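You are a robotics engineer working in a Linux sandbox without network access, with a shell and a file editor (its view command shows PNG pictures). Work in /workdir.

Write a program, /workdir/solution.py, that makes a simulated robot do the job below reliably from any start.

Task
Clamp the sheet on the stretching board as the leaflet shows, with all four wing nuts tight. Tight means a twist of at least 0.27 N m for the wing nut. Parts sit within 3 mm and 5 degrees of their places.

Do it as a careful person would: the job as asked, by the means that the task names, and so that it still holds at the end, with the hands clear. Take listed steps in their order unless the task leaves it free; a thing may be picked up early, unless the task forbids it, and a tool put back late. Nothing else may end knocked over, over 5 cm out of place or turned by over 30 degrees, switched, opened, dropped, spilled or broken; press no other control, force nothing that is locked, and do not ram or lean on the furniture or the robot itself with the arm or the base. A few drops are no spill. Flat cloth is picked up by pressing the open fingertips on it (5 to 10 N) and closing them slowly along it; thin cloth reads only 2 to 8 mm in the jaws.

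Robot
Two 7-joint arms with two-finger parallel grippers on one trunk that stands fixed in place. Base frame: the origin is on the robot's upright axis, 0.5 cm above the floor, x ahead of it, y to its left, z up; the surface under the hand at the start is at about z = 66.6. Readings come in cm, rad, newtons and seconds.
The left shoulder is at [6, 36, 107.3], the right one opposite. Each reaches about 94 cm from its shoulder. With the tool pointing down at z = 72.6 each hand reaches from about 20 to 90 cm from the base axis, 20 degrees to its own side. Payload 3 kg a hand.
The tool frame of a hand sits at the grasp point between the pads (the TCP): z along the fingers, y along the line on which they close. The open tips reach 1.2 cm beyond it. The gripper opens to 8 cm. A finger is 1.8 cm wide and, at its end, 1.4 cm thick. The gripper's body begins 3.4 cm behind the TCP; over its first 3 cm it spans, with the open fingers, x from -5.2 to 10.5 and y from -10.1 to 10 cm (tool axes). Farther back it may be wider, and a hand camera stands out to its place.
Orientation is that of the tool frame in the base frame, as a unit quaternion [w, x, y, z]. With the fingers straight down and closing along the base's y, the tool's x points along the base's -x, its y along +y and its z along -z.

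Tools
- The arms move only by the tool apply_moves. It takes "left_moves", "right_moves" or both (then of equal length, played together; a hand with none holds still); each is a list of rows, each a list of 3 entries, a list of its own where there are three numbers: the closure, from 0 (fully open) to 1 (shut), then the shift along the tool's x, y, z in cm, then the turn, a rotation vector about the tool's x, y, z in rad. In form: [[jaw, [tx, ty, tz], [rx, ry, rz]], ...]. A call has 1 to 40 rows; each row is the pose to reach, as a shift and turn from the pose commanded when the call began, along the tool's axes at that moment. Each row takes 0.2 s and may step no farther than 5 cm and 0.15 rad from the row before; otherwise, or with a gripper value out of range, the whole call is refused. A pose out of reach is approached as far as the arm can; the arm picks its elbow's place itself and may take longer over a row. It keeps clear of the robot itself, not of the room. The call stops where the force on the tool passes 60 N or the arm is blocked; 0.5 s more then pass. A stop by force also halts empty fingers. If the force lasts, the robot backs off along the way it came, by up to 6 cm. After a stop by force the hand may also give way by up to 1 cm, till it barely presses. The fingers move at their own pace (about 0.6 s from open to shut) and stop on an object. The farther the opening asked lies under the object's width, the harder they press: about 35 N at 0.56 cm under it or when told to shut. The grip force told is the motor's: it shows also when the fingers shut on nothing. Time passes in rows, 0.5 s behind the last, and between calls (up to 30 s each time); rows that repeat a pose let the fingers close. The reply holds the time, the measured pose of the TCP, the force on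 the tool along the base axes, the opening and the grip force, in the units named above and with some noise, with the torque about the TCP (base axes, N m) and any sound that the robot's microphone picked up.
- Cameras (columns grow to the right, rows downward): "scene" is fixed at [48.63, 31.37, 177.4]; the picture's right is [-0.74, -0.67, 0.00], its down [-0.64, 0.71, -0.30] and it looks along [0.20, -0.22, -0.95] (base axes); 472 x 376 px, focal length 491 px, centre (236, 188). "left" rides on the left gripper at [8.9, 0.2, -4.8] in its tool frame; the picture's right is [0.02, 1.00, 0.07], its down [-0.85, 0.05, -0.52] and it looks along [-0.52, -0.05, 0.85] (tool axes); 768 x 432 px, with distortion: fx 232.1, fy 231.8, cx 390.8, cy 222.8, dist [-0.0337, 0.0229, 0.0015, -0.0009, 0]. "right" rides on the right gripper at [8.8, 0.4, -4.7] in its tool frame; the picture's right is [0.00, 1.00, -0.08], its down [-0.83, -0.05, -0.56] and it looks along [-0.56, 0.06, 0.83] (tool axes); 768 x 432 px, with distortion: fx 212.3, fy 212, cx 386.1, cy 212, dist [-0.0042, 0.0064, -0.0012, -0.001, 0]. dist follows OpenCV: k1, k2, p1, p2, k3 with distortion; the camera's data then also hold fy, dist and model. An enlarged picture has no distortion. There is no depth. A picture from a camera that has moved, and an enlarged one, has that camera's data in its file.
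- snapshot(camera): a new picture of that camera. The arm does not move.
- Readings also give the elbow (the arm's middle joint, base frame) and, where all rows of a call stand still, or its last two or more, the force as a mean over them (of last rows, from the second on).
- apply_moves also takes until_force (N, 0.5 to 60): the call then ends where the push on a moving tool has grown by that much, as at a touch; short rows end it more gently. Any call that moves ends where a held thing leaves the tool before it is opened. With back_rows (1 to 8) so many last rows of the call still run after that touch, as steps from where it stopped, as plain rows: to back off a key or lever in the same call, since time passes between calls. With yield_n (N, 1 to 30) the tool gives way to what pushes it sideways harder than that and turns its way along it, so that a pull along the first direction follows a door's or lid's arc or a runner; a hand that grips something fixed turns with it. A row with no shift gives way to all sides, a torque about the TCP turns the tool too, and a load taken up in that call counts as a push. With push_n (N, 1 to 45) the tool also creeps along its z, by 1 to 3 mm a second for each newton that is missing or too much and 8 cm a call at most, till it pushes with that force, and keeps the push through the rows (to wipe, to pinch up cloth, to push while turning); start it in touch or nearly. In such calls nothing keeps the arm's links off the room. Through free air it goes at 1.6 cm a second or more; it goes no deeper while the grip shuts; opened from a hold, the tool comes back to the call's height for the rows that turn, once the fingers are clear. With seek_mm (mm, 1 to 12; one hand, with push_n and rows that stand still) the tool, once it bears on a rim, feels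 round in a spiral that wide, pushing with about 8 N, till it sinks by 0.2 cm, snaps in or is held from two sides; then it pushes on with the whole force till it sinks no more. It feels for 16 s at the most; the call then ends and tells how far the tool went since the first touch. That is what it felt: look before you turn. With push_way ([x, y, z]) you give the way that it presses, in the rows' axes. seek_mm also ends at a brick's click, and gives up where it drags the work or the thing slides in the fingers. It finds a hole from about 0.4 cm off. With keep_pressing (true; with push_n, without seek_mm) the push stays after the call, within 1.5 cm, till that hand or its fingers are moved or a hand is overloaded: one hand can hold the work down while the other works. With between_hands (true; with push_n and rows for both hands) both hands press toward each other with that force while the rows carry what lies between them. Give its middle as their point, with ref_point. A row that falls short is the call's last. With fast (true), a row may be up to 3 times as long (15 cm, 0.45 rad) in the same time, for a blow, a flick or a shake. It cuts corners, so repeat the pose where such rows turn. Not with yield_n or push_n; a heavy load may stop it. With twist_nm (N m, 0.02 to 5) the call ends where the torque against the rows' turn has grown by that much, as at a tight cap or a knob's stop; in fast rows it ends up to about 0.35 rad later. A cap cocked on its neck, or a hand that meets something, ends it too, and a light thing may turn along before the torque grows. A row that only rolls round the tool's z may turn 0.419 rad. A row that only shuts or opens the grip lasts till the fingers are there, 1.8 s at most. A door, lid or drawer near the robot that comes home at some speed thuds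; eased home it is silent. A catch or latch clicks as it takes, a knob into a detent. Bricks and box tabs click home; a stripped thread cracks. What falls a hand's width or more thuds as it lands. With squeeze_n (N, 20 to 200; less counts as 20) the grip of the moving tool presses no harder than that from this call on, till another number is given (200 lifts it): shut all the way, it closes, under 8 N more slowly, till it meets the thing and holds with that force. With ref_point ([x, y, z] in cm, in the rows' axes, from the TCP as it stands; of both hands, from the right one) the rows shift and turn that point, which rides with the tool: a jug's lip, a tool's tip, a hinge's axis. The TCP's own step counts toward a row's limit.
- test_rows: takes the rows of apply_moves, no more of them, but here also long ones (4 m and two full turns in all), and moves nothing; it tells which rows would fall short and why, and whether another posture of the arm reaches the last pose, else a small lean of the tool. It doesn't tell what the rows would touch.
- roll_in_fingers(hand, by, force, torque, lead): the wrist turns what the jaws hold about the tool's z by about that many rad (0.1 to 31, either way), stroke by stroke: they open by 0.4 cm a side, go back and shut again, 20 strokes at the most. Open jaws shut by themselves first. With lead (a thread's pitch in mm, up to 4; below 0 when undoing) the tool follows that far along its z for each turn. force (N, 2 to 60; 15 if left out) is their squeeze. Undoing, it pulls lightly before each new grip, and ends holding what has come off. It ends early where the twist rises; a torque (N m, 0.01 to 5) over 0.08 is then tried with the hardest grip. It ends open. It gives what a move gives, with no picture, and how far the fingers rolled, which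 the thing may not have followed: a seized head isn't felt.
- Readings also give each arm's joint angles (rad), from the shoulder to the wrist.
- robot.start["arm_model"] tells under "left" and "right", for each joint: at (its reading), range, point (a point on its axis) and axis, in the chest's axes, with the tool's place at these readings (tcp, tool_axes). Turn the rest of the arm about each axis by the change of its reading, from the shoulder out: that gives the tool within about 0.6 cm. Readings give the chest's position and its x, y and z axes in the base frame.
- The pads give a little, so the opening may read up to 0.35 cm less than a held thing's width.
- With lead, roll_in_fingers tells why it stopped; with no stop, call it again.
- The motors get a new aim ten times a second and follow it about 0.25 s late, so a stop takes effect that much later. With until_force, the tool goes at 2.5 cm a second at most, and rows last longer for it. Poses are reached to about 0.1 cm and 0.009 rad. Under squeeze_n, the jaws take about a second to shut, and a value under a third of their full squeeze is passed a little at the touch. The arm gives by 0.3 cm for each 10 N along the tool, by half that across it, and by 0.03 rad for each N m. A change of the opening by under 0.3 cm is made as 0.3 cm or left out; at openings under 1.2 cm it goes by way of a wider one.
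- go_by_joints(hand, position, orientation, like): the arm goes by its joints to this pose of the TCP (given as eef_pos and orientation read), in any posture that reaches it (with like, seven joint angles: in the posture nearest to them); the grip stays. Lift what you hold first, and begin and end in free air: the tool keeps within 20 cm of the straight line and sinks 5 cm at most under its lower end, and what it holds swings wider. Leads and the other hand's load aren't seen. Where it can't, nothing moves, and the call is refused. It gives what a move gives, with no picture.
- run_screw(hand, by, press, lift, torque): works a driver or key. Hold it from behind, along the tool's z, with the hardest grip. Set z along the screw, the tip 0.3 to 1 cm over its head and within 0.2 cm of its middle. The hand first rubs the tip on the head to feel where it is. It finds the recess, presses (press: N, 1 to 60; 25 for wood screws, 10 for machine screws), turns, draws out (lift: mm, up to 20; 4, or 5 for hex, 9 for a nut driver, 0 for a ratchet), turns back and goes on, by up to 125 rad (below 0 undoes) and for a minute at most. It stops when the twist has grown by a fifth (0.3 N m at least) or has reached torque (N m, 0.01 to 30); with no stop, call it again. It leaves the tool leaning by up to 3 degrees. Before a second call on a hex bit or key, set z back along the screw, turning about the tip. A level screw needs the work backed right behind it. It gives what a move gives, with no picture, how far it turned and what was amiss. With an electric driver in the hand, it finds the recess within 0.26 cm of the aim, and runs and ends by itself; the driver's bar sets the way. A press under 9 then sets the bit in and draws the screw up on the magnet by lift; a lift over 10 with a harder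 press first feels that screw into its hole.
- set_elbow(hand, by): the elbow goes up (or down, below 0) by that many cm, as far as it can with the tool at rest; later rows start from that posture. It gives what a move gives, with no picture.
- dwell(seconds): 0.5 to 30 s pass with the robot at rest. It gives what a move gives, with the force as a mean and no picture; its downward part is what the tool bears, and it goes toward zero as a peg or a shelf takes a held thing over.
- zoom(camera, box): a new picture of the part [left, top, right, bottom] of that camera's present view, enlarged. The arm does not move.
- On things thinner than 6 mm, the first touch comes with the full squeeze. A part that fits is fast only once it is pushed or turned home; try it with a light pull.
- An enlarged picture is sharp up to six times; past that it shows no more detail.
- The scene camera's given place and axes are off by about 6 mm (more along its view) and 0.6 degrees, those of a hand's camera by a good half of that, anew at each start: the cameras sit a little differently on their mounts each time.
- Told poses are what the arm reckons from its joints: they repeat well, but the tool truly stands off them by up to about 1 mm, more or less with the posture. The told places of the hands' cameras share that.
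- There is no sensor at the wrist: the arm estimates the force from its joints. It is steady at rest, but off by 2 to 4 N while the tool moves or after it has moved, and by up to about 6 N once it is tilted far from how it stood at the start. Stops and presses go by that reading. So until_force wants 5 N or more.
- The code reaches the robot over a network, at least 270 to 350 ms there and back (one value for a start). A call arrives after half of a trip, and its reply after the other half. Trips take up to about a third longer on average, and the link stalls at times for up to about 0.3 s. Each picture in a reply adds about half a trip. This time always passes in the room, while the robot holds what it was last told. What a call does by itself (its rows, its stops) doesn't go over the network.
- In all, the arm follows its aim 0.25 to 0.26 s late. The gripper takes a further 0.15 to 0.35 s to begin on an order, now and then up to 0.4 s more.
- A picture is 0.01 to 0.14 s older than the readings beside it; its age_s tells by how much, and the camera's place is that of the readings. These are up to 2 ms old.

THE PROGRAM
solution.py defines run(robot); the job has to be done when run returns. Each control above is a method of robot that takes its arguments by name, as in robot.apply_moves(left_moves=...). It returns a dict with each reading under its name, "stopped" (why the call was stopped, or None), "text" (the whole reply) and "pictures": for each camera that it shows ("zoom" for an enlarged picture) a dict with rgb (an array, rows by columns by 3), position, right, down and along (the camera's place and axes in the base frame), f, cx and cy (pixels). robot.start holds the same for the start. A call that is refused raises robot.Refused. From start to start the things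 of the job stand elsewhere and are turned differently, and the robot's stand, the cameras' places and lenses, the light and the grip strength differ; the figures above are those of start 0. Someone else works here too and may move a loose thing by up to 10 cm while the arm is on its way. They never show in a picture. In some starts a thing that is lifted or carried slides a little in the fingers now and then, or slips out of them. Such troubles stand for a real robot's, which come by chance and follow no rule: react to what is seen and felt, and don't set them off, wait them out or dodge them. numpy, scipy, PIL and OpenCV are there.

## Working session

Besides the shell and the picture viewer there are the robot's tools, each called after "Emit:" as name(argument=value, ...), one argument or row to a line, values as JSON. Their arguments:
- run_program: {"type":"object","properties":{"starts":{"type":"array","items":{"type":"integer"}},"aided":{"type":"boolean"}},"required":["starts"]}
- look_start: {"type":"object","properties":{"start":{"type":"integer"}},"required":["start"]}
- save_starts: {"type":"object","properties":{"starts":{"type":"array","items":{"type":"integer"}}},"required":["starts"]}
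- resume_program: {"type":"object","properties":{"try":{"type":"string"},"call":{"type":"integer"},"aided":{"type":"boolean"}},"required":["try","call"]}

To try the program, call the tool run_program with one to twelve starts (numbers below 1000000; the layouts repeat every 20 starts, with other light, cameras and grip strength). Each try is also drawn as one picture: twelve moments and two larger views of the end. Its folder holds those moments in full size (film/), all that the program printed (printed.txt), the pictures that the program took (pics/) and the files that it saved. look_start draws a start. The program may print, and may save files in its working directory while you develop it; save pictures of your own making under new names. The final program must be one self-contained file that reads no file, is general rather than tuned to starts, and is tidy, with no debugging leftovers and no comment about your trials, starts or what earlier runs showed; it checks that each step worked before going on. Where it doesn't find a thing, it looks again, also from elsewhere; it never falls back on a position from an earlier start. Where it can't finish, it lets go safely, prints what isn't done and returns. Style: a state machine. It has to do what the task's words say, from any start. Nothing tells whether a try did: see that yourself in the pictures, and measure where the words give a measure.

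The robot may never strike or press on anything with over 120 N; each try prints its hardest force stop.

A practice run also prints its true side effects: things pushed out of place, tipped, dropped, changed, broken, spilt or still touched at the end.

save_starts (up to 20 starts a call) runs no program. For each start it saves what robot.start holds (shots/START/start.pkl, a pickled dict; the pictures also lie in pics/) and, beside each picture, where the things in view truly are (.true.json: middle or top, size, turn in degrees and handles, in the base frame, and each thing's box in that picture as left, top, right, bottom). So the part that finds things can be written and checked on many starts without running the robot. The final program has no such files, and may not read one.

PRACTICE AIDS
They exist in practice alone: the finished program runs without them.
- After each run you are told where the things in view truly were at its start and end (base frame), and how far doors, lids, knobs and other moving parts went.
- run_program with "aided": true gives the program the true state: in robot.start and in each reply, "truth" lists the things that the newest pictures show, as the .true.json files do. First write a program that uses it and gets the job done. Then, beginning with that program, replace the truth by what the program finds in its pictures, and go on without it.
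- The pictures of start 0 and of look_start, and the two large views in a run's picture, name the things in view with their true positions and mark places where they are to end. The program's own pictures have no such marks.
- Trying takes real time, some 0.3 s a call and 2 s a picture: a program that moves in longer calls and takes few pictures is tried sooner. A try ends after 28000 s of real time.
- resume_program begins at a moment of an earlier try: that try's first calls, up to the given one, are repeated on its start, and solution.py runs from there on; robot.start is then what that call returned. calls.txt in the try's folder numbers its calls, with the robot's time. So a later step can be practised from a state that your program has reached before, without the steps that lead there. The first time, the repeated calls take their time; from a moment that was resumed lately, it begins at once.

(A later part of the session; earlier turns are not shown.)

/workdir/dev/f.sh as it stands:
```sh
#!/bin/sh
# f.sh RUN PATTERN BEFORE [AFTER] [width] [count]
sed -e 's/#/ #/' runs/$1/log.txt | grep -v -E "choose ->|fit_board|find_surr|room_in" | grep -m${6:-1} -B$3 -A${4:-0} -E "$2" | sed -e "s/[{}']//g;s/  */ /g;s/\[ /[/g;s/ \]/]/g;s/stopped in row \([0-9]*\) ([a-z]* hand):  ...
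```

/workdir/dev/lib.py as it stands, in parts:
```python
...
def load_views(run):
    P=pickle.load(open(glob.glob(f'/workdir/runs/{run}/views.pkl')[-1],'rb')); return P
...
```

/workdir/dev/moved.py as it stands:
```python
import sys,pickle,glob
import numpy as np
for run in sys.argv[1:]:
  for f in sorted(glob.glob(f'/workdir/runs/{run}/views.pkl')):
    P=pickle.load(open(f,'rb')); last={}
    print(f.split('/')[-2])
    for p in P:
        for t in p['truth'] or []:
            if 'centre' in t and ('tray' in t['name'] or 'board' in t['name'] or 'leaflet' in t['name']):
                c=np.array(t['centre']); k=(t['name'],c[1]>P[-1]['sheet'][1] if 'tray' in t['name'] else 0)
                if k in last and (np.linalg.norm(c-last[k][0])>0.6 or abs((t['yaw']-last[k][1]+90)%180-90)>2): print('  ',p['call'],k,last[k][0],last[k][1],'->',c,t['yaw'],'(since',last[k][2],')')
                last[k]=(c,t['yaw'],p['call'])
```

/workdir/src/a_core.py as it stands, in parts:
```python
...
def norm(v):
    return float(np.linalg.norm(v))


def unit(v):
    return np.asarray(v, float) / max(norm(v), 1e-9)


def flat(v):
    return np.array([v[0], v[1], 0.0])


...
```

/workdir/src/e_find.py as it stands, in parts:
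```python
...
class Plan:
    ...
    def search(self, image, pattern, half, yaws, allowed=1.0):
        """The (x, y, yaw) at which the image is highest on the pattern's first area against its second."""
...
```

Emit:
run_program(
  starts=[201,146,206,225,211,213,214,215],
  aided=true,
)

```text
start 201: the program ran to its end; ended at 1743 s after 726 calls; force stops 0; side effects: none; picture: runs/031_start201/film.png
truly, at the start (base frame, cm): stretching board middle [45.5, 16.4, 71.2], turned -172.0 degrees; short clamp bar middle [43.5, 43.4, 70.4], turned -152.0 degrees; long clamp bar middle [47.3, 38.6, 70.4], turned -163.0 degrees; short clamp bar middle [49.3, -10.3, 70.4], turned 154.0 degrees; long clamp bar middle [49.7, -3.1, 70.4], turned 167.0 degrees; wing nut middle [31.1, 51.0, 69.8], turned -71.0 degrees; wing nut middle [34.0, 53.8, 69.8], turned 70.0 degrees; wing nut middle [40.7, -22.8, 69.8], turned -142.0 degrees; wing nut middle [57.7, 2.3, 69.8], turned -23.0 degrees; clamp bar tray middle [44.2, 42.9, 69.7], turned -65.0 degrees; stretcher leaflet middle [72.9, 19.6, 81.1], turned -82.0 degrees; wing nut tray middle [50.0, -9.1, 69.7], turned -100.0 degrees
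truly, at the end (base frame, cm): stretching board middle [45.7, 16.7, 71.2], turned -173.0 degrees; short clamp bar middle [57.6, 18.2, 71.6], turned 97.0 degrees; long clamp bar middle [44.6, 25.2, 71.6], turned -173.0 degrees; short clamp bar middle [33.7, 15.1, 71.6], turned -83.0 degrees; long clamp bar middle [46.8, 8.2, 71.6], turned 7.0 degrees; wing nut middle [56.5, 26.7, 73.2], turned -14.0 degrees; wing nut middle [32.7, 23.6, 73.2], turned 43.0 degrees; wing nut middle [34.8, 6.7, 73.2], turned 173.0 degrees; wing nut middle [58.7, 9.7, 73.2], turned 53.0 degrees; clamp bar tray middle [44.2, 42.9, 69.7], turned -65.0 degrees; wing nut tray middle [50.0, -9.1, 69.7], turned -100.0 degrees; sample pan tin middle [55.5, -48.0, 68.5], turned -47.0 degrees
truly, parts that move: teal mailer left inner wall turns from 90 (shut) to 0 (open) degrees: -0 at the start, -0 to -0 on the way, -0 at the end; teal mailer left wall top turns from 90 (shut) to 0 (open) degrees: -0 at the start, -0 to -0 on the way, -0 at the end
plan_nut: the nut part is no longer where it was seen
Done: all four bars are in place and all four wing nuts are tight.

start 146: the program ran to its end; ended at 1961 s after 824 calls; force stops 0; side effects: none; picture: runs/031_start146/film.png
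truly, at the start (base frame, cm): stretching board middle [69.6, 2.9, 75.2], turned -106.0 degrees; short clamp bar middle [71.7, 37.0, 74.3], turned 168.0 degrees; long clamp bar middle [70.6, 28.9, 74.3], turned -13.0 degrees; short clamp bar middle [58.0, -23.1, 74.3], turned 179.0 degrees; long clamp bar middle [57.7, -17.4, 74.3], turned 173.0 degrees; wing nut middle [76.1, 20.5, 73.7], turned 82.0 degrees; wing nut middle [59.2, 42.4, 74.3], turned 62.0 degrees; wing nut middle [52.0, -34.3, 73.7], turned -92.0 degrees; wing nut middle [61.0, -35.2, 73.7], turned 179.0 degrees; wing nut tray middle [59.0, -22.5, 73.6], turned -96.0 degrees; clamp bar tray middle [71.3, 34.5, 73.6], turned -92.0 degrees; stretcher leaflet middle [91.9, -6.4, 85.2], turned -107.0 degrees
truly, at the end (base frame, cm): stretching board middle [69.8, 3.2, 75.2], turned -109.0 degrees; short clamp bar middle [73.6, 14.6, 75.6], turned 161.0 degrees; long clamp bar middle [78.0, 0.5, 75.6], turned -109.0 degrees; short clamp bar middle [66.1, -8.2, 75.6], turned 161.0 degrees; long clamp bar middle [61.8, 5.9, 75.6], turned -109.0 degrees; wing nut middle [81.7, 11.8, 77.2], turned 161.0 degrees; wing nut middle [65.6, 17.2, 77.2], turned 145.0 degrees; wing nut middle [57.9, -5.4, 77.2], turned -47.0 degrees; wing nut middle [74.1, -10.9, 77.2], turned -64.0 degrees; wing nut tray middle [59.0, -22.5, 73.6], turned -96.0 degrees; clamp bar tray middle [72.1, 33.3, 73.6], turned -91.0 degrees
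truly, parts that move: teal mailer left inner wall turns from 90 (shut) to 0 (open) degrees: -0 at the start, -0 to -0 on the way, -0 at the end
plan_nut: a stud isn't where the sheet says it is
put_down: stopped in row 10 (left hand): the held thing left the tool; the commanded pose is now the measured one
Done: all four bars are in place and all four wing nuts are tight.

start 206: the program ran to its end; ended at 1817 s after 771 calls; force stops 0; side effects: none; picture: runs/031_start206/film.png
truly, at the start (base frame, cm): stretching board middle [69.6, 2.9, 75.2], turned -106.0 degrees; short clamp bar middle [71.7, 37.0, 74.3], turned 168.0 degrees; long clamp bar middle [70.6, 28.9, 74.3], turned -13.0 degrees; short clamp bar middle [58.0, -23.1, 74.3], turned 179.0 degrees; long clamp bar middle [57.7, -17.4, 74.3], turned 173.0 degrees; wing nut middle [76.1, 20.5, 73.7], turned 82.0 degrees; wing nut middle [59.1, 42.4, 74.3], turned 62.0 degrees; wing nut middle [52.0, -34.3, 73.7], turned -92.0 degrees; wing nut middle [61.0, -35.2, 73.7], turned 179.0 degrees; wing nut tray middle [59.0, -22.5, 73.6], turned -96.0 degrees; clamp bar tray middle [71.3, 34.5, 73.6], turned -92.0 degrees
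truly, at the end (base frame, cm): stretching board middle [69.8, 3.1, 75.2], turned -108.0 degrees; short clamp bar middle [73.4, 14.6, 75.6], turned 162.0 degrees; long clamp bar middle [61.7, 5.7, 75.6], turned -108.0 degrees; short clamp bar middle [66.2, -8.3, 75.6], turned 163.0 degrees; long clamp bar middle [78.0, 0.6, 75.6], turned -108.0 degrees; wing nut middle [81.5, 12.0, 77.2], turned 156.0 degrees; wing nut middle [65.3, 17.1, 77.2], turned -24.0 degrees; wing nut middle [74.3, -10.9, 77.2], turned 117.0 degrees; wing nut middle [58.0, -5.7, 77.2], turned 135.0 degrees; wing nut tray middle [59.0, -22.5, 73.6], turned -96.0 degrees; clamp bar tray middle [71.9, 33.6, 73.6], turned -91.0 degrees
truly, parts that move: teal mailer left inner wall turns from 90 (shut) to 0 (open) degrees: -0 at the start, -0 to -0 on the way, -0 at the end; teal mailer left wall top turns from 90 (shut) to 0 (open) degrees: -0 at the start, -0 to -0 on the way, -0 at the end; teal mailer left outer wall turns from 90 (shut) to 0 (open) degrees: -0 at the start, -0 to -0 on the way, -0 at the end; teal mailer left back ear turns from 90 (shut) to 0 (open) degrees: 0 at the start, 0 to 0 on the way, 0 at the end
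calibrate: the sheet's rim doesn't show clearly
put_down: stopped in row 6 (right hand): the held thing left the tool; the commanded pose is now the measured one
Done: all four bars are in place and all four wing nuts are tight.

start 225: the program ran to its end; ended at 2009 s after 860 calls; force stops 9, the hardest at 72 N; side effects: stretch board hangs over the edge; picture: runs/031_start225/film.png
truly, at the start (base frame, cm): stretching board middle [79.5, 3.6, 81.2], turned -125.0 degrees; short clamp bar middle [96.3, 30.3, 80.3], turned -29.0 degrees; long clamp bar middle [90.9, 24.2, 80.3], turned 141.0 degrees; short clamp bar middle [61.3, -20.8, 80.3], turned -31.0 degrees; long clamp bar middle [65.7, -15.0, 80.3], turned 134.0 degrees; wing nut middle [92.4, 16.7, 79.6], turned 63.0 degrees; wing nut middle [96.3, 36.1, 80.2], turned -111.0 degrees; wing nut middle [72.6, -15.0, 79.6], turned -35.0 degrees; wing nut middle [65.1, -29.3, 80.2], turned -174.0 degrees; wing nut tray middle [60.3, -19.7, 79.5], turned -131.0 degrees
truly, at the end (base frame, cm): stretching board middle [64.5, 11.4, 81.1], turned -126.0 degrees; short clamp bar middle [72.2, 22.0, 81.5], turned -36.0 degrees; long clamp bar middle [72.1, 5.9, 81.7], turned 54.0 degrees; short clamp bar middle [57.0, 0.7, 81.5], turned -35.0 degrees; long clamp bar middle [57.0, 16.8, 81.4], turned 55.0 degrees; wing nut middle [79.7, 16.7, 83.4], turned -157.0 degrees; wing nut middle [96.2, 35.8, 80.2], turned -110.0 degrees; wing nut middle [64.0, 11.0, 81.7], turned 87.0 degrees; wing nut middle [65.2, -29.4, 80.2], turned -174.0 degrees; wing nut tray middle [60.2, -19.9, 79.5], turned -131.0 degrees
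return_board: the board didn't come along (stopped in row 8 (right hand): the force on the tool passed its limit at 70 N (the readings are from after the stop); the commanded pose is now the measured one)
return_board: the board didn't come along (stopped in row 7 (right hand): the force on the tool passed its limit at 72 N (the readings are from after the stop); the commanded pose is now the measured one)
return_board: the board didn't come along (stopped in row 6 (left hand): the force on the tool passed its limit at 61 N (the readings are from after the stop); the commanded pose is now the measured one)
return_board: the board didn't come along (stopped in row 7 (right hand): the force on the tool passed its limit at 70 N (the readings are from after the stop); the commanded pose is now the measured one)
return_board: the board didn't come along (stopped in row 6 (left hand): the force on the tool passed its limit at 64 N (the readings are from after the stop); the commanded pose is now the measured one)
return_board: the board didn't come along (stopped in row 7 (right hand): the force on the tool passed its limit at 70 N (the readings are from after the stop); the commanded pose is now the measured one)
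return_board: the board didn't come along (stopped in row 7 (right hand): the force on the tool passed its limit at 67 N (the readings are from after the stop); the commanded pose is now the measured one)
return_board: the board didn't come along (stopped in row 5 (left hand): the force on the tool passed its limit at 60 N (the readings are from after the stop); the commanded pose is now the measured one)
return_board: the board didn't come along (stopped in row 7 (right hand): the force on the tool passed its limit at 70 N (the readings are from after the stop); the commanded pose is now the measured one)
Not done: 0 bars are not in place and 3 wing nuts are not tight.

start 211: the program ran to its end; ended at 738 s after 354 calls; force stops 0; side effects: none; picture: runs/031_start211/film.png
truly, at the start (base frame, cm): stretching board middle [60.2, -9.5, 84.2], turned 175.0 degrees; short clamp bar middle [57.1, 19.4, 83.2], turned 171.0 degrees; long clamp bar middle [58.1, 13.3, 83.2], turned -11.0 degrees; short clamp bar middle [54.3, -43.1, 83.2], turned 163.0 degrees; long clamp bar middle [53.9, -36.2, 83.2], turned 169.0 degrees; wing nut middle [47.0, 31.7, 82.5], turned 149.0 degrees; wing nut middle [53.1, 33.5, 82.5], turned 65.0 degrees; wing nut middle [51.4, -47.7, 83.2], turned -5.0 degrees; wing nut middle [61.3, -53.7, 83.2], turned 164.0 degrees; clamp bar tray middle [59.4, 18.7, 82.4], turned -94.0 degrees; wing nut tray middle [53.2, -43.9, 82.4], turned -101.0 degrees; stretcher leaflet middle [89.3, -18.8, 96.7], turned -94.0 degrees
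truly, at the end (base frame, cm): stretching board middle [60.2, -9.4, 84.2], turned 175.0 degrees; short clamp bar middle [46.8, -8.2, 84.7], turned 85.0 degrees; long clamp bar middle [59.7, 4.5, 82.6], turned -6.0 degrees; short clamp bar middle [73.6, -10.6, 84.7], turned -95.0 degrees; long clamp bar middle [59.2, -19.0, 84.7], turned 175.0 degrees; wing nut middle [47.0, 31.7, 82.5], turned 149.0 degrees; wing nut middle [53.1, 33.5, 82.5], turned 65.0 degrees; wing nut middle [51.2, -47.7, 83.1], turned -5.0 degrees; wing nut middle [61.0, -53.6, 83.1], turned 164.0 degrees; wing nut tray middle [53.2, -43.9, 82.4], turned -101.0 degrees; clamp bar tray middle [59.4, 18.7, 82.4], turned -94.0 degrees
seat_bar: stopped in row 9 (left hand): the held thing left the tool; the commanded pose is now the measured one
check_bar: the bar isn't on its studs
part_bars: there is no way to take hold of a long bar
part_bars: there is no way to take hold of a long bar
part_bars: there is no way to take hold of a long bar
part_bars: there is no way to take hold of a long bar
part_bars: there is no way to take hold of a long bar
part_bars: there is no way to take hold of a long bar
part_bars: there is no way to take hold of a long bar
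Not done: 1 bars are not in place and 4 wing nuts are not tight.

start 213: the program ran to its end; ended at 2131 s after 904 calls; force stops 0; side effects: none; picture: runs/031_start213/film.png
truly, at the start (base frame, cm): stretching board middle [41.9, 19.6, 93.4], turned 106.0 degrees; short clamp bar middle [37.5, 49.0, 92.3], turned 176.0 degrees; long clamp bar middle [36.5, 41.4, 92.3], turned -173.0 degrees; short clamp bar middle [49.6, -15.3, 92.3], turned -160.0 degrees; long clamp bar middle [48.3, -9.5, 92.3], turned -159.0 degrees; wing nut middle [29.4, 55.1, 92.2], turned -63.0 degrees; wing nut middle [44.1, 52.7, 92.2], turned -132.0 degrees; wing nut middle [50.4, -30.2, 91.5], turned 26.0 degrees; wing nut middle [50.0, -1.6, 91.5], turned -113.0 degrees; clamp bar tray middle [37.5, 49.0, 91.5], turned -84.0 degrees; wing nut tray middle [50.9, -15.8, 91.5], turned -71.0 degrees; stretcher leaflet middle [78.9, 18.6, 105.8], turned -80.0 degrees
truly, at the end (base frame, cm): stretching board middle [42.2, 19.9, 93.4], turned 105.0 degrees; short clamp bar middle [38.8, 32.5, 93.9], turned -165.0 degrees; long clamp bar middle [51.3, 22.4, 93.9], turned 105.0 degrees; short clamp bar middle [45.6, 7.3, 93.9], turned -165.0 degrees; long clamp bar middle [33.3, 17.5, 93.9], turned -75.0 degrees; wing nut middle [47.8, 34.9, 95.9], turned 56.0 degrees; wing nut middle [36.7, 5.0, 95.9], turned 67.0 degrees; wing nut middle [29.9, 30.0, 95.9], turned -137.0 degrees; wing nut middle [54.6, 9.8, 95.9], turned 51.0 degrees; wing nut tray middle [50.9, -15.8, 91.5], turned -71.0 degrees; clamp bar tray middle [37.7, 49.0, 91.5], turned -84.0 degrees
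truly, parts that move: teal mailer left inner wall turns from 90 (shut) to 0 (open) degrees: -0 at the start, -0 to -0 on the way, -0 at the end
put_down: stopped in row 15 (left hand): the held thing left the tool; the commanded pose is now the measured one
plan_nut: stopped in row 4 (left hand): the held thing left the tool; the commanded pose is now the measured one
put_down: stopped in row 8 (left hand): the held thing left the tool; the commanded pose is now the measured one
Done: all four bars are in place and all four wing nuts are tight.

start 214: the program ran to its end; ended at 1650 s after 695 calls; force stops 1, the hardest at 60 N; side effects: none; picture: runs/031_start214/film.png
truly, at the start (base frame, cm): stretching board middle [49.1, -1.5, 83.9], turned -94.0 degrees; short clamp bar middle [38.8, 36.6, 82.9], turned -148.0 degrees; long clamp bar middle [45.1, 26.9, 82.9], turned -168.0 degrees; short clamp bar middle [48.8, -31.7, 82.9], turned -179.0 degrees; long clamp bar middle [52.4, -25.9, 82.9], turned 175.0 degrees; wing nut middle [56.1, 40.8, 82.8], turned -76.0 degrees; wing nut middle [52.3, 20.7, 82.1], turned 8.0 degrees; wing nut middle [31.3, -6.9, 82.1], turned 72.0 degrees; wing nut middle [34.6, -42.1, 82.1], turned -106.0 degrees; wing nut tray middle [50.2, -30.9, 82.1], turned -100.0 degrees; stretcher leaflet middle [80.2, -0.4, 96.2], turned -80.0 degrees; clamp bar tray middle [43.7, 33.3, 82.1], turned -87.0 degrees
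truly, at the end (base frame, cm): stretching board middle [49.3, -1.1, 83.9], turned -96.0 degrees; short clamp bar middle [50.7, 11.7, 84.4], turned 174.0 degrees; long clamp bar middle [40.2, -0.1, 84.4], turned -96.0 degrees; short clamp bar middle [47.9, -13.9, 84.4], turned 174.0 degrees; long clamp bar middle [58.5, -2.1, 84.4], turned -96.0 degrees; wing nut middle [41.6, 12.6, 86.2], turned 101.0 degrees; wing nut middle [59.7, 10.6, 86.2], turned -74.0 degrees; wing nut middle [57.0, -14.9, 86.2], turned 85.0 degrees; wing nut middle [38.8, -12.9, 86.2], turned -84.0 degrees; clamp bar tray middle [41.6, 32.1, 82.1], turned -84.0 degrees; wing nut tray middle [50.2, -30.9, 82.1], turned -100.0 degrees; sample pan tin middle [65.4, -72.8, 83.7], turned -28.0 degrees
Done: all four bars are in place and all four wing nuts are tight.

start 215: the program ran to its end; ended at 1746 s after 756 calls; force stops 0; side effects: none; picture: runs/031_start215/film.png
truly, at the start (base frame, cm): stretching board middle [60.0, 7.6, 70.7], turned 14.0 degrees; short clamp bar middle [61.3, 35.5, 69.9], turned 165.0 degrees; long clamp bar middle [61.2, 29.4, 69.9], turned 174.0 degrees; short clamp bar middle [59.3, -19.1, 69.9], turned -180.0 degrees; long clamp bar middle [60.9, -15.2, 69.9], turned 179.0 degrees; wing nut middle [62.6, 47.9, 69.4], turned 172.0 degrees; wing nut middle [54.0, 46.5, 69.4], turned -55.0 degrees; wing nut middle [63.2, -36.0, 69.4], turned 69.0 degrees; wing nut middle [64.9, -28.2, 69.9], turned -1.0 degrees; clamp bar tray middle [61.5, 33.6, 69.3], turned -86.0 degrees; wing nut tray middle [58.5, -20.9, 69.3], turned -100.0 degrees; stretcher leaflet middle [88.2, 6.8, 80.5], turned -90.0 degrees
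truly, at the end (base frame, cm): stretching board middle [60.3, 7.7, 70.7], turned 10.0 degrees; short clamp bar middle [72.0, 9.8, 71.1], turned 100.0 degrees; long clamp bar middle [58.8, 15.9, 71.1], turned -170.0 degrees; short clamp bar middle [48.8, 5.6, 71.1], turned -80.0 degrees; long clamp bar middle [61.8, -0.6, 71.1], turned -170.0 degrees; wing nut middle [70.4, 18.0, 72.7], turned -41.0 degrees; wing nut middle [47.2, 13.8, 72.7], turned 39.0 degrees; wing nut middle [50.2, -2.7, 72.7], turned -42.0 degrees; wing nut middle [73.4, 1.5, 72.7], turned 33.0 degrees; wing nut tray middle [58.5, -20.9, 69.3], turned -100.0 degrees; clamp bar tray middle [61.5, 33.6, 69.3], turned -86.0 degrees; sample pan tin middle [56.0, -63.1, 68.0], turned -19.0 degrees
truly, parts that move: teal mailer left inner wall turns from 90 (shut) to 0 (open) degrees: -0 at the start, -0 to -0 on the way, -0 at the end; teal mailer left wall top turns from 90 (shut) to 0 (open) degrees: -0 at the start, -0 to -0 on the way, -0 at the end; teal mailer left outer wall turns from 90 (shut) to 0 (open) degrees: -0 at the start, -0 to -0 on the way, -0 at the end; teal mailer left back ear turns from 90 (shut) to 0 (open) degrees: 0 at the start, 0 to 0 on the way, 0 at the end
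plan_nut: stopped in row 3 (left hand): the held thing left the tool; the commanded pose is now the measured one
Done: all four bars are in place and all four wing nuts are tight.
```

```bash
cd /workdir && for r in 031_start225 029_start205 029_start185 027_start165; do echo $r; grep -E "draw_board|return_board|hold_spot|room_in" runs/$r/log.txt | sed -e "s/  */ /g" | cut -c1-110 | head -9; python3 - <<E
exec(open('/workdir/dev/lib.py').read())
last=None
for p in load_views('$r'):
    for t in p['truth'] or []:
        if t['name'].endswith('board'):
            k=(t['centre'],t['yaw'],t['tilt'])
            if k!=last: print('   ',p['call'],k,t['foot_top_z'])
            last=k
E
done 2>&1 | cut -c1-120 | awk 'NR<70'
```

```text
031_start225
 112.7 #52 room_in_front -> 25.35 
 112.7 #52 choose -> draw_board 
 165.6 #65 draw_board -> survey 
 201.1 #84 room_in_front -> 22.85 
 372.2 #163 room_in_front -> 20.35 
 755.5 #338 room_in_front -> 22.35 
 831.1 #370 room_in_front -> 38.85 
 911.8 #415 room_in_front -> 17.35 
1031.8 #473 hold_spot -> ([52.92 4. 83.81], yaw 0.51 pitch -0.15) 
    1 ([79.5, 3.6, 81.2], -125.0, 0) [78.9, 83.5]
    65 ([67.3, 12.3, 81.2], -125.0, 0) [78.9, 83.5]
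    116 ([67.3, 12.2, 81.2], -125.0, 0) [78.9, 83.5]
    244 ([67.4, 12.2, 81.2], -126.0, 0) [78.9, 83.5]
    296 ([67.4, 12.3, 81.2], -126.0, 0) [78.9, 83.5]
    321 ([65.4, 11.7, 81.2], -124.0, 0) [78.9, 83.5]
    353 ([63.6, 11.9, 81.1], -122.0, 1) [78.6, 83.6]
    456 ([63.6, 12.0, 81.1], -122.0, 1) [78.6, 83.6]
    526 ([63.6, 12.1, 81.1], -122.0, 1) [78.6, 83.6]
    559 ([64.4, 11.2, 81.1], -126.0, 1) [78.6, 83.6]
    715 ([64.5, 11.3, 81.1], -126.0, 1) [78.6, 83.6]
    819 ([64.5, 11.4, 81.1], -126.0, 1) [78.6, 83.6]
029_start205
 116.7 #52 room_in_front -> 25.39 
 116.7 #52 choose -> draw_board 
 169.7 #65 draw_board -> survey 
 206.8 #84 room_in_front -> 25.89 
 386.3 #170 room_in_front -> 20.89 
 820.8 #372 room_in_front -> 24.39 
 894.8 #401 room_in_front -> 22.39 
 968.2 #431 room_in_front -> 18.39 
1060.6 #478 room_in_front -> 23.39 
    1 ([79.5, 3.6, 81.2], -125.0, 0) [78.9, 83.5]
    65 ([67.2, 12.2, 81.2], -126.0, 0) [78.9, 83.5]
    118 ([67.1, 12.1, 81.2], -125.0, 0) [78.9, 83.5]
    198 ([67.3, 12.0, 81.2], -125.0, 0) [78.9, 83.5]
    226 ([67.3, 12.1, 81.2], -125.0, 0) [78.9, 83.5]
    272 ([67.3, 12.1, 81.2], -126.0, 0) [78.9, 83.5]
    280 ([67.3, 11.9, 81.2], -126.0, 0) [78.9, 83.5]
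    328 ([67.2, 12.0, 81.2], -125.0, 0) [78.9, 83.5]
    336 ([67.2, 12.1, 81.2], -125.0, 0) [78.9, 83.5]
    355 ([64.5, 12.1, 81.2], -121.0, 0) [78.9, 83.5]
    384 ([64.2, 12.2, 81.2], -120.0, 0) [78.9, 83.5]
    523 ([64.2, 12.1, 81.2], -120.0, 0) [78.9, 83.5]
    552 ([64.3, 12.1, 81.2], -120.0, 0) [78.9, 83.5]
    609 ([64.3, 12.2, 81.2], -120.0, 0) [78.9, 83.5]
    650 ([77.9, 4.8, 81.2], -120.0, 0) [78.9, 83.5]
    763 ([77.8, 5.0, 81.2], -122.0, 0) [78.9, 83.5]
    894 ([77.8, 5.0, 81.2], -121.0, 0) [78.9, 83.5]
    984 ([77.5, 5.0, 81.2], -123.0, 0) [78.9, 83.5]
029_start185
 111.6 #52 room_in_front -> 25.40 
 111.6 #52 choose -> draw_board 
 164.6 #65 draw_board -> survey 
 200.4 #84 room_in_front -> 20.40 
 376.1 #168 room_in_front -> 17.90 
 770.2 #351 room_in_front -> 24.90 
 843.2 #381 room_in_front -> 17.40 
 917.2 #413 room_in_front -> 16.40 
 997.9 #455 hold_spot -> ([53.88 4.53 83.8 ], yaw 0.49 pitch -0.15) 
    1 ([79.5, 3.6, 81.2], -125.0, 0) [78.9, 83.5]
    65 ([66.9, 12.6, 81.2], -125.0, 0) [78.9, 83.5]
    334 ([65.6, 12.3, 81.2], -123.0, 0) [78.9, 83.5]
    364 ([64.8, 12.3, 81.2], -123.0, 0) [78.9, 83.5]
    508 ([64.8, 12.5, 81.2], -122.0, 0) [78.9, 83.5]
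    540 ([77.9, 5.0, 81.2], -122.0, 0) [78.9, 83.5]
    684 ([77.9, 5.0, 81.2], -123.0, 0) [78.9, 83.5]
    809 ([77.9, 5.0, 81.2], -122.0, 0) [78.9, 83.5]
    901 ([78.0, 5.0, 81.2], -123.0, 0) [78.9, 83.5]
```

View /workdir/runs/031_start225/film.png

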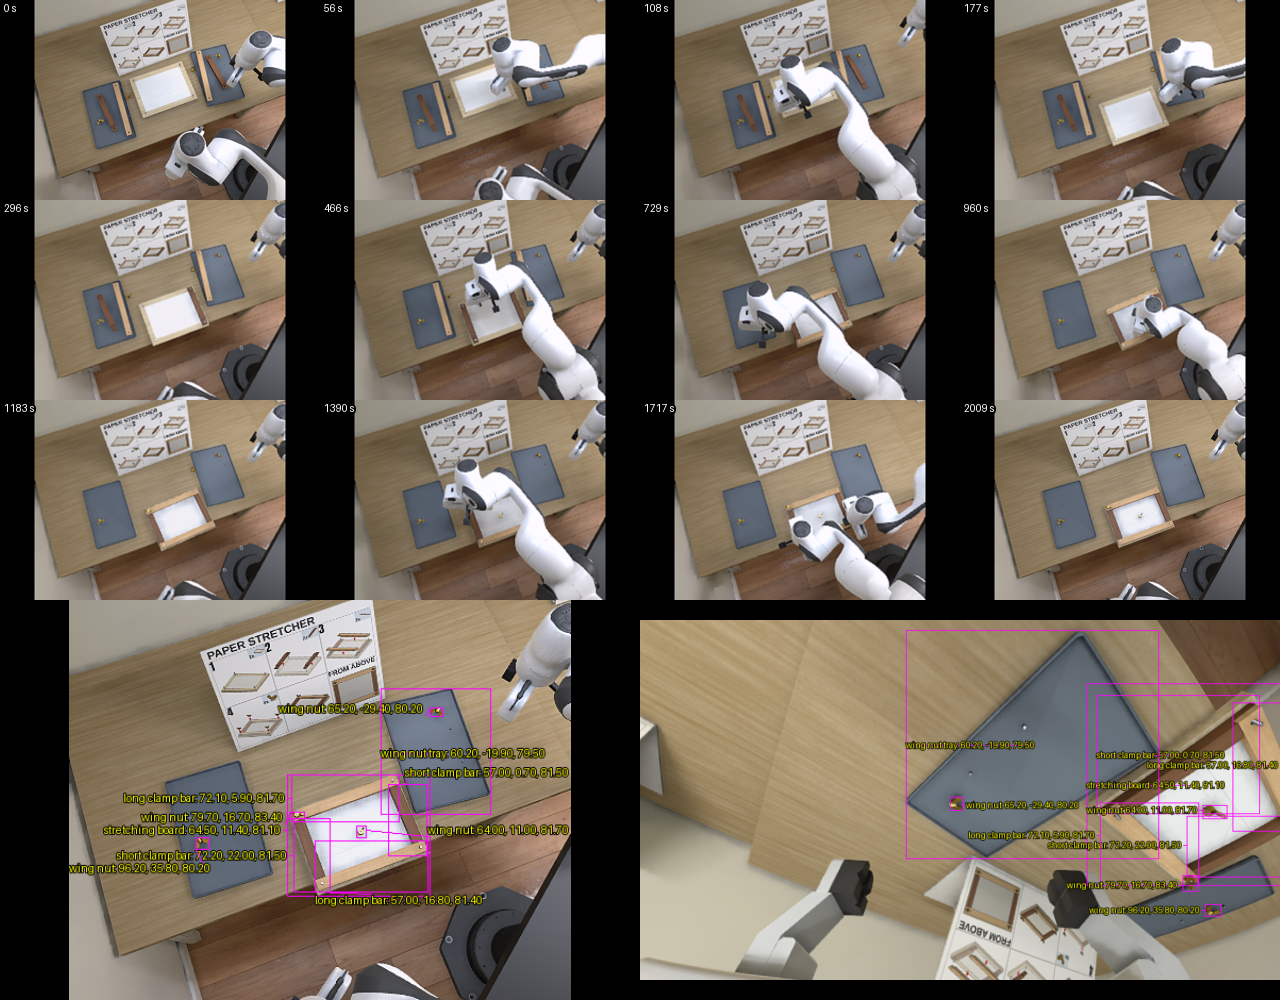

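```bash
cd /workdir && sed -e 's/#/ # /' runs/031_start225/log.txt | awk '$3>=294 && $3<=355' | grep -v -E "straighten|find_surr|room_in|fit_board" | sed -e "s/[{}']//g;s/  */ /g;s/\[ /[/g;s/ \]/]/g;s/stopped in row \([0-9]*\) ([a-z]* hand): the force on.*/STOP\1/;s/push_way: [^]]*]//" | cut -c1-200;  python3 dev/moved.py '031_start225' | head -12
```

```text
 648.5 # 294 seat_bar -> check_bar 
 657.5 # 298 bar_on_studs -> long[59.71 17.7 80.95] x[0.58 0.81 0.] z[-0. -0. 1.] 
 657.5 # 298 check_bar -> press_bar 
 669.8 # 300 r until_force: 10 [54.5, 10.08, 83.69] yaw 0.95 F [-0.9, -1.0, 1.8] Mz -0.01 w 0.0 STOP21
 669.8 # 300 touch press_bar 0.81
 678.6 # 304 set_elbow None [0.246, -0.255, -0.595, 2.334, -0.166, 1.026, -0.243] [5.8, 40.8, 139.61]
 681.1 # 306 set_elbow None [0.262, -0.229, -0.548, 2.318, -0.138, 1.023, -0.105] [6.81, 40.19, 139.7]
 691.1 # 308 l until_force: 10 [65.33, 25.39, 83.66] yaw 0.95 F [-0.1, 0.0, 0.4] Mz 0.0 w 0.0 STOP21
 691.1 # 308 touch press_bar 0.78
 692.1 # 309 press_bar -> choose 
 692.1 # 309 choose -> plan_nut 
 700.0 # 313 measure_nut -> nut[91.49 17.14 79.64] x[0.44 0.85 0.29] z[0.88 -0.47 0.02] TRUE [92.4, 16.7, 79.6] y63.0 t90
 700.0 # 314 nut_grasp -> grasp left [91.6 16.16 80.49] yaw -2.84 pitch 0.60 open 3.6 cost 4.57 
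 700.0 # 315 nut_drag -> (left, [92.47 16.98 81.77], yaw 3.14 pitch 0.55, [-4.35 -1.16 0.], True) 
 700.0 # 315 plan_nut -> drag_nut 
 713.5 # 317 l until_force: 6.0 [92.42, 16.95, 81.83] yaw -3.14 F [-0.4, -1.3, 4.2] Mz 0.24 w 0.0 STOP12
 713.5 # 317 touch drag_nut 0.96
 717.0 # 318 l push_n: 10.0,  [88.26, 15.93, 81.25] yaw -3.15 F [8.1, -0.9, 7.6] Mz 0.05 w 0.0 
 718.4 # 319 drag_nut -> survey 
 755.5 # 338 survey -> choose 
 755.5 # 338 loose [(nut, [65.3, -29.5, 79.6]), (nut, [92.3, 16.6, 79.0]), (nut, [96.6, 35.9, 79.6]), (nut, [72.7, -14.9, 79.0])] table 78.99
 755.5 # 338 choose -> plan_nut 
 763.7 # 340 set_elbow None [0.522, -0.309, -0.354, 2.419, -0.12, 1.019, 0.244] [5.5, -39.63, 139.79]
 773.8 # 345 measure_nut -> nut[91.85 17.08 79.96] x[0.53 0.85 -0.01] z[0.76 -0.48 -0.44] TRUE [92.6, 16.6, 79.5] y58.0 t120
 773.8 # 346 nut_grasp -> grasp left [91.16 16. 80.49] yaw -2.91 pitch 0.60 open 3.6 cost 5.00 
 773.8 # 347 nut_drag -> (left, [92.39 16.67 81.82], yaw -2.88 pitch 0.80, [-4.35 1.16 0.], True) 
 773.8 # 347 plan_nut -> drag_nut 
 787.6 # 349 l until_force: 6.0 [92.51, 16.61, 81.3] yaw -2.88 F [1.3, -2.1, 6.5] Mz 0.42 w 0.0 
 787.6 # 349 touch drag_nut 0.38
 791.0 # 350 l push_n: 10.0,  [88.27, 17.73, 81.2] yaw -2.89 F [8.4, -0.2, 10.0] Mz 0.19 w 0.0 
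 792.6 # 351 drag_nut -> survey 
031_start225
   65 ('stretching board', 0) [79.5  3.6 81.2] -125.0 -> [67.3 12.3 81.2] -125.0 (since 55 )
   321 ('stretching board', 0) [67.4 12.3 81.2] -126.0 -> [65.4 11.7 81.2] -124.0 (since 313 )
   353 ('stretching board', 0) [65.4 11.7 81.2] -124.0 -> [63.6 11.9 81.1] -122.0 (since 345 )
   559 ('stretching board', 0) [63.6 12.1 81.1] -122.0 -> [64.4 11.2 81.1] -126.0 (since 549 )
```

```bash
cd /workdir && cat > dev/drags.py <<'E'
exec(open('/workdir/dev/lib.py').read())
import re
for d in sorted(glob.glob('/workdir/runs/'+sys.argv[1])):
    run=d.split('/')[-1]
    try: L=open(d+'/log.txt').read().split('\n')
    except OSError: continue
    want=[l for l in L if re.search(r'(nut|tray|bar)_drag -> \(',l) or re.search(r'!! (fetch_bar|seat_bar|relay_bar).*held thing left',l)]
    if not want: continue
    P=load_views(run)
    for l in want:
        c=int(re.search(r'#(\d+)',l)[1])
        if 'drag' in l:
            v=[np.array(x.split(),float) for x in re.findall(r'\[([^]]*)\]',l)]; kind='bar' if 'bar_drag' in l else 'nut'
            def near(ps,pt):
                for p in ps:
                    T=[t for t in p['truth'] or [] if t['name'].endswith(kind) and norm(flat(np.array(t['centre'])-pt))<(7 if kind=='nut' else 12)]
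                    if T: return min(T,key=lambda t:norm(flat(np.array(t['centre'])-pt)))
            a=near([p for p in P if p['call']<=c][::-1],v[0]); b=near([p for p in P if p['call']>c+3],v[0]+0.7*v[1])
            if a and b: print(run,c,l.split()[2],re.search(r'pitch \S+',l)[0],'sweep' if 'False' in l else 'press','want %.1f got %.1f'%(norm(v[1]),(np.array(b['centre'])-a['centre'])@unit(v[1])),'tilt',a['tilt'],b['tilt'])
        else:
            T={}
            for p in P:
                if c<p['call']<c+32:
                    for t in p['truth'] or []:
                        if t['name'].endswith('bar'): T[tuple(t['centre'])]=t['tilt']
            print(run,c,'bar drop in',l.split()[3],'tilts',sorted(T.values()))
E
python3 dev/drags.py '0[23]*'
```

```text
021_start130 221 bar drop in fetch_bar tilts [0, 0, 0, 0]
023_start140 219 bar drop in fetch_bar tilts [0, 0, 0, 0]
023_start156 76 bar drop in seat_bar tilts [0, 0, 0, 0]
024_start165 744 nut_drag pitch 0.55, press want 4.5 got 1.5 tilt 85 0
024_start165 754 nut_drag pitch 0.55, press want 4.5 got 1.9 tilt 0 120
024_start165 764 nut_drag pitch 0.55, press want 4.5 got 1.2 tilt 120 90
024_start165 814 nut_drag pitch 0.30, press want 4.5 got 0.9 tilt 90 120
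024_start165 871 nut_drag pitch 0.30, press want 4.5 got 3.8 tilt 120 120
025_start160 57 nut_drag pitch 0.00, press want 4.5 got 3.3 tilt 90 90
025_start160 58 nut_drag pitch 0.00, press want 4.5 got 3.3 tilt 90 90
025_start160 72 nut_drag pitch 0.00, press want 4.5 got 2.5 tilt 90 90
025_start160 73 nut_drag pitch 0.00, press want 4.5 got 2.5 tilt 90 90
025_start160 86 nut_drag pitch 0.00, press want 4.5 got 1.4 tilt 90 90
025_start160 87 nut_drag pitch 0.00, press want 4.5 got 1.4 tilt 90 90
025_start160 101 nut_drag pitch 0.00, press want 4.5 got 2.0 tilt 90 0
025_start160 102 nut_drag pitch 0.00, press want 4.5 got 2.0 tilt 90 0
025_start160 120 tray_drag pitch 0.00, press want 3.8 got 3.7 tilt 90 90
025_start164 66 nut_drag pitch 0.00, press want 4.5 got 2.0 tilt 90 0
025_start164 67 nut_drag pitch 0.00, press want 4.5 got 2.0 tilt 90 0
025_start164 81 nut_drag pitch 0.00, press want 4.5 got 3.1 tilt 90 90
025_start164 82 nut_drag pitch 0.00, press want 4.5 got 3.1 tilt 90 90
025_start164 96 nut_drag pitch 0.00, press want 4.5 got 2.7 tilt 90 0
025_start164 97 nut_drag pitch 0.00, press want 4.5 got 2.7 tilt 90 0
025_start165 62 nut_drag pitch 0.00, press want 4.5 got 3.6 tilt 90 90
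025_start165 63 nut_drag pitch 0.00, press want 4.5 got 3.6 tilt 90 90
025_start170 57 nut_drag pitch 0.00, press want 4.5 got 4.3 tilt 83 90
025_start170 58 nut_drag pitch 0.00, press want 4.5 got 4.3 tilt 83 90
025_start170 76 nut_drag pitch 0.00, press want 4.5 got 2.6 tilt 90 90
025_start170 77 nut_drag pitch 0.00, press want 4.5 got 2.6 tilt 90 90
025_start170 91 nut_drag pitch 0.00, press want 4.5 got 3.8 tilt 90 90
025_start170 92 nut_drag pitch 0.00, press want 4.5 got 3.8 tilt 90 90
025_start170 106 nut_drag pitch 0.00, press want 4.5 got 1.4 tilt 90 90
025_start170 107 nut_drag pitch 0.00, press want 4.5 got 1.4 tilt 90 90
025_start170 124 tray_drag pitch 0.00, press want 3.8 got 1.9 tilt 90 90
025_start176 77 nut_drag pitch 0.00, press want 4.5 got 2.9 tilt 90 90
025_start176 78 nut_drag pitch 0.00, press want 4.5 got 2.9 tilt 90 90
025_start176 92 nut_drag pitch 0.00, press want 4.5 got 2.4 tilt 90 90
025_start176 93 nut_drag pitch 0.00, press want 4.5 got 2.4 tilt 90 90
025_start176 107 nut_drag pitch 0.00, press want 4.5 got 3.5 tilt 90 90
025_start176 108 nut_drag pitch 0.00, press want 4.5 got 3.5 tilt 90 90
025_start176 122 nut_drag pitch 0.00, press want 4.5 got 2.9 tilt 90 90
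025_start176 123 nut_drag pitch 0.00, press want 4.5 got 2.9 tilt 90 90
026_start161 69 bar drop in fetch_bar tilts [0, 0, 0, 0]
026_start167 195 bar drop in seat_bar tilts [0, 0, 0, 0]
026_start168 299 nut_drag pitch 0.00, press want 4.5 got 1.8 tilt 90 0
026_start178 339 nut_drag pitch 0.00, press want 4.5 got 2.8 tilt 90 90
027_start165 406 nut_drag pitch 0.80, press want 4.5 got 1.6 tilt 85 0
027_start165 436 nut_drag pitch 0.55, press want 4.5 got 2.0 tilt 0 120
027_start165 467 nut_drag pitch 0.55, press want 4.5 got 4.2 tilt 120 120
027_start168 235 nut_drag pitch 0.00, press want 4.5 got 2.7 tilt 90 0
027_start170 505 nut_drag pitch 0.00, press want 4.5 got 3.6 tilt 83 90
027_start172 624 nut_drag pitch 0.00, press want 4.5 got 3.4 tilt 90 90
027_start178 337 nut_drag pitch 0.00, press want 4.5 got 2.1 tilt 90 90
027_start182 566 nut_drag pitch 0.00, press want 4.5 got 1.6 tilt 90 0
027_start182 595 nut_drag pitch 0.00, press want 4.5 got 5.3 tilt 0 0
027_start182 625 nut_drag pitch 0.00, press want 4.5 got 5.1 tilt 0 0
027_start182 655 nut_drag pitch 0.00, press want 4.5 got 4.9 tilt 0 0
027_start182 685 nut_drag pitch 0.00, press want 4.5 got 4.4 tilt 0 0
027_start182 714 nut_drag pitch 0.00, press want 4.5 got 4.4 tilt 0 0
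027_start182 743 nut_drag pitch 0.00, press want 4.5 got 4.4 tilt 0 0
027_start182 772 nut_drag pitch 0.00, press want 4.5 got 4.4 tilt 0 0
027_start182 801 nut_drag pitch 0.00, press want 4.5 got 4.3 tilt 0 0
027_start184 113 bar drop in seat_bar tilts [0, 0, 0, 0]
027_start184 241 bar drop in seat_bar tilts [0, 0, 0, 0]
027_start186 573 nut_drag pitch 0.00, press want 4.5 got 4.4 tilt 90 90
027_start186 610 nut_drag pitch 0.00, press want 4.5 got 3.9 tilt 90 90
027_start186 639 nut_drag pitch 0.00, press want 4.5 got 1.8 tilt 90 90
027_start191 231 nut_drag pitch 0.00, press want 4.5 got 1.6 tilt 90 90
028_start185 303 nut_drag pitch 0.55, press want 4.5 got 0.2 tilt 90 90
028_start185 332 nut_drag pitch 0.55, press want 4.5 got -0.7 tilt 90 120
028_start185 362 nut_drag pitch 0.80, press want 4.5 got 3.3 tilt 120 0
028_start185 900 nut_drag pitch 0.55, press want 4.5 got 0.6 tilt 0 0
028_start185 929 nut_drag pitch 0.55, press want 4.5 got -0.1 tilt 0 0
028_start185 958 nut_drag pitch 0.55, press want 4.5 got 0.4 tilt 0 0
028_start185 987 nut_drag pitch 0.55, press want 4.5 got 0.4 tilt 0 0
028_start185 1075 nut_drag pitch 0.55, press want 4.5 got -0.1 tilt 0 0
028_start185 1104 nut_drag pitch 0.55, press want 4.5 got 0.7 tilt 0 0
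028_start185 1163 nut_drag pitch 0.30, press want 4.5 got 4.4 tilt 0 0
028_start187 168 bar drop in seat_bar tilts [0, 0, 0, 0]
028_start200 383 nut_drag pitch 0.00, press want 4.5 got 2.8 tilt 90 90
029_start146 350 bar drop in fetch_bar tilts [0, 0, 0, 0]
029_start185 328 nut_drag pitch 0.55, press want 4.5 got -0.2 tilt 90 120
029_start185 358 nut_drag pitch 0.80, press want 4.5 got 2.9 tilt 120 0
029_start185 388 nut_drag pitch 0.55, press want 4.5 got 3.8 tilt 0 0
029_start205 349 nut_drag pitch 0.80, press want 4.5 got -0.1 tilt 83 81
029_start205 378 nut_drag pitch 0.80, press want 4.5 got 1.5 tilt 81 0
029_start205 407 nut_drag pitch 0.55, press want 4.5 got 1.9 tilt 0 120
029_start205 446 nut_drag pitch 0.55, press want 4.5 got 3.3 tilt 120 120
029_start206 611 nut_drag pitch 0.00, press want 4.5 got 3.6 tilt 90 90
029_start206 838 nut_drag pitch 0.00, press want 4.5 got 4.1 tilt 90 90
029_start206 889 nut_drag pitch 0.00, press want 4.5 got 1.6 tilt 90 90
031_start146 502 nut_drag pitch 0.00, sweep want 6.3 got 5.1 tilt 90 120
031_start206 503 nut_drag pitch 0.00, sweep want 6.3 got 5.2 tilt 90 120
031_start211 157 bar drop in seat_bar tilts [0, 0, 0, 0]
031_start213 427 nut_drag pitch 0.30, press want 4.5 got 0.1 tilt 63 65
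031_start213 458 nut_drag pitch 0.30, press want 4.5 got 0.1 tilt 65 67
031_start214 451 nut_drag pitch 0.00, sweep want 6.3 got 5.1 tilt 90 118
031_start225 315 nut_drag pitch 0.55, press want 4.5 got -0.2 tilt 90 120
031_start225 347 nut_drag pitch 0.80, press want 4.5 got 5.0 tilt 120 90
031_start225 389 nut_drag pitch 0.30, press want 4.5 got 3.1 tilt 90 90
```

```bash
cd /workdir && grep -n -B7 -A3 "passed its limit" runs/031_start214/log.txt | sed -e "s/[{}']//g;s/  */ /g;s/push_way: [^]]*]//" | cut -c1-220; sh dev/f.sh 031_start146 '!! measure_stud' 4 0 200; for r in 031_start146 031_start206 031_start213 031_start215; do grep -B9 "!! .*held thing left" runs/$r/log.txt | grep -E "nut_grasp|measure_nut|squeeze|!!" | sed -e "s/[{}']//g;s/  */ /g" | cut -c1-150; echo; done
```

```text
200- 768.9 #329 measure_nut -> nut[59.08 10.59 85.1 ] x[-0.31 0.95 -0.02] z[0.01 0.02 1. ] TRUE [59.1, 10.7, 86.2] y-72.0 t0
201- 768.9 #329 check_nut -> choose 
202- 768.9 #329 choose -> plan_nut 
203- 774.4 #330 straighten -> None [-0.173, -0.332, 0.093, 2.388, 0.031, 1.087, -0.099] [3.6, 34.8, 139.88]
204- 784.1 #334 measure_nut -> nut[30.28 -6.64 82.21] x[ 0.31 0.95 -0.02] z[ 0.95 -0.31 -0.01] TRUE [31.3, -6.9, 82.1] y72.0 t90
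205- 784.1 #335 nut_grasp -> grasp right [31.69 -7.09 82.67] yaw -0.31 pitch 0.00 open 5.0 cost 1.21 
206- 791.1 #337 fit in take shift [-0.09 0.1 0.11] turn [ 0.01 -0.01 -0.01] sup [1.] TRUE [31.3, -6.9, 82.1] y72.0 t90
207: 796.9 #339 r until_force: 7 [31.65, -7.05, 82.67] yaw -0.31 F [0.1, 0.5, 0.5] Mz 0.25 w 5.02 stopped in row 16 (right hand): the force on the tool passed its limit at 60 N (
208- 796.9 #339 touch take 0.25
209- 799.2 #340 r squeeze_n: 25 [31.65, -7.06, 82.67] yaw -0.31 F [-0.1, 0.6, 0.5] Mz 0.26 w 3.56 
210- 800.6 #341 plan_nut -> put_down 
 834.4 #362 touch put_down 0.05
 837.7 #364 put_down -> choose 
 845.5 #368 measure_nut -> nut[67.11 3.28 74.88] x[0.69 0.73 -0.03] z[0.01 0.03 1.] TRUE [67.2, 3.4, 75.8] y-134.0 t0
 845.5 #369 nut_grasp -> grasp right [67.12 3.33 76.59] yaw -0.76 pitch 0.00 open 4.7 cost -0.13 
 865.3 #379 !! measure_stud a stud isnt where the sheet says it is

1607.9 #682 nut_grasp -> grasp left [69.79 2.89 76.27] yaw -0.02 pitch -0.27 open 4.7 cost 0.66 
1623.1 #687 l squeeze_n: 25 [69.84, 2.91, 76.29] yaw -0.02 F [-0.8, 2.0, 5.2] Mz 0.04 w 3.21 
1628.0 #690 !! put_down stopped in row 10 (left hand): the held thing left the tool; the commanded pose is now the measured one

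 781.8 #338 measure_nut -> nut[ 60.96 -36.18 73.82] x[-1. 0.01 0.01] z[ 0.01 1. -0.01] TRUE [61.0, -35.2, 73.7] y179.0 t90
 781.8 #339 nut_grasp -> grasp right [ 60.97 -35.2 74.42] yaw -1.58 pitch -0.27 open 4.7 cost 0.66 
 796.9 #344 r squeeze_n: 25 [60.96, -35.23, 74.5] yaw -1.58 F [0.6, 0.1, -0.1] Mz 0.02 w 3.28 
 801.0 #347 !! put_down stopped in row 6 (right hand): the held thing left the tool; the commanded pose is now the measured one

 810.4 #348 measure_nut -> nut[44.66 51.7 92.31] x[-0.64 -0.72 -0.27] z[-0.75 0.67 -0. ] TRUE [43.9, 52.5, 92.1] y-132.0 t90
 810.4 #349 nut_grasp -> grasp left [43.5 52.73 92.75] yaw -0.73 pitch 0.00 open 4.9 cost 1.20 
 825.0 #354 l squeeze_n: 25 [43.56, 52.78, 92.67] yaw -0.73 F [-1.9, -0.4, 4.1] Mz 0.1 w 3.46 
 831.5 #357 !! put_down stopped in row 15 (left hand): the held thing left the tool; the commanded pose is now the measured one
 891.3 #388 measure_nut -> nut[45.93 26.85 93.79] x[-0.15 0.78 0.6 ] z[ 0.92 -0.11 0.38] TRUE [47.0, 26.8, 94.1] y101.0 t67
 898.9 #391 nut_grasp -> grasp left [45.98 26.38 94.48] yaw 0.19 pitch 0.00 open 4.5 cost 2.38 
 914.2 #396 l squeeze_n: 25 [45.87, 26.4, 94.25] yaw 0.19 F [-3.6, -1.3, 0.8] Mz 0.03 w 1.42 
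 915.8 #397 !! plan_nut stopped in row 4 (left hand): the held thing left the tool; the commanded pose is now the measured one
1493.0 #637 measure_nut -> nut[30.45 55.42 92.28] x[ 0.45 -0.84 -0.31] z[-0.88 -0.48 0. ] TRUE [29.5, 55.0, 92.1] y-62.0 t90
1493.0 #638 nut_grasp -> grasp left [28.93 54.55 92.86] yaw 0.65 pitch 0.30 open 4.2 cost 2.10 
1507.2 #643 l squeeze_n: 25 [28.95, 54.57, 92.89] yaw 0.65 F [-1.5, -1.1, 0.4] Mz 0.21 w 3.46 
1511.7 #646 !! put_down stopped in row 8 (left hand): the held thing left the tool; the commanded pose is now the measured one

 876.5 #390 measure_nut -> nut[65.69 12.64 71.11] x[ 0.96 -0.01 -0.29] z[-0.01 -1. -0.01] TRUE [65.7, 11.7, 71.1] y0.0 t90
 876.5 #391 nut_grasp -> grasp left [65.67 11.08 71.94] yaw -1.58 pitch 0.75 open 4.6 cost 1.10 
 892.3 #396 l squeeze_n: 25 [65.69, 10.96, 71.91] yaw -1.57 F [-5.3, 1.0, 7.4] Mz -0.17 w 3.16 
 893.8 #397 !! plan_nut stopped in row 3 (left hand): the held thing left the tool; the commanded pose is now the measured one
```

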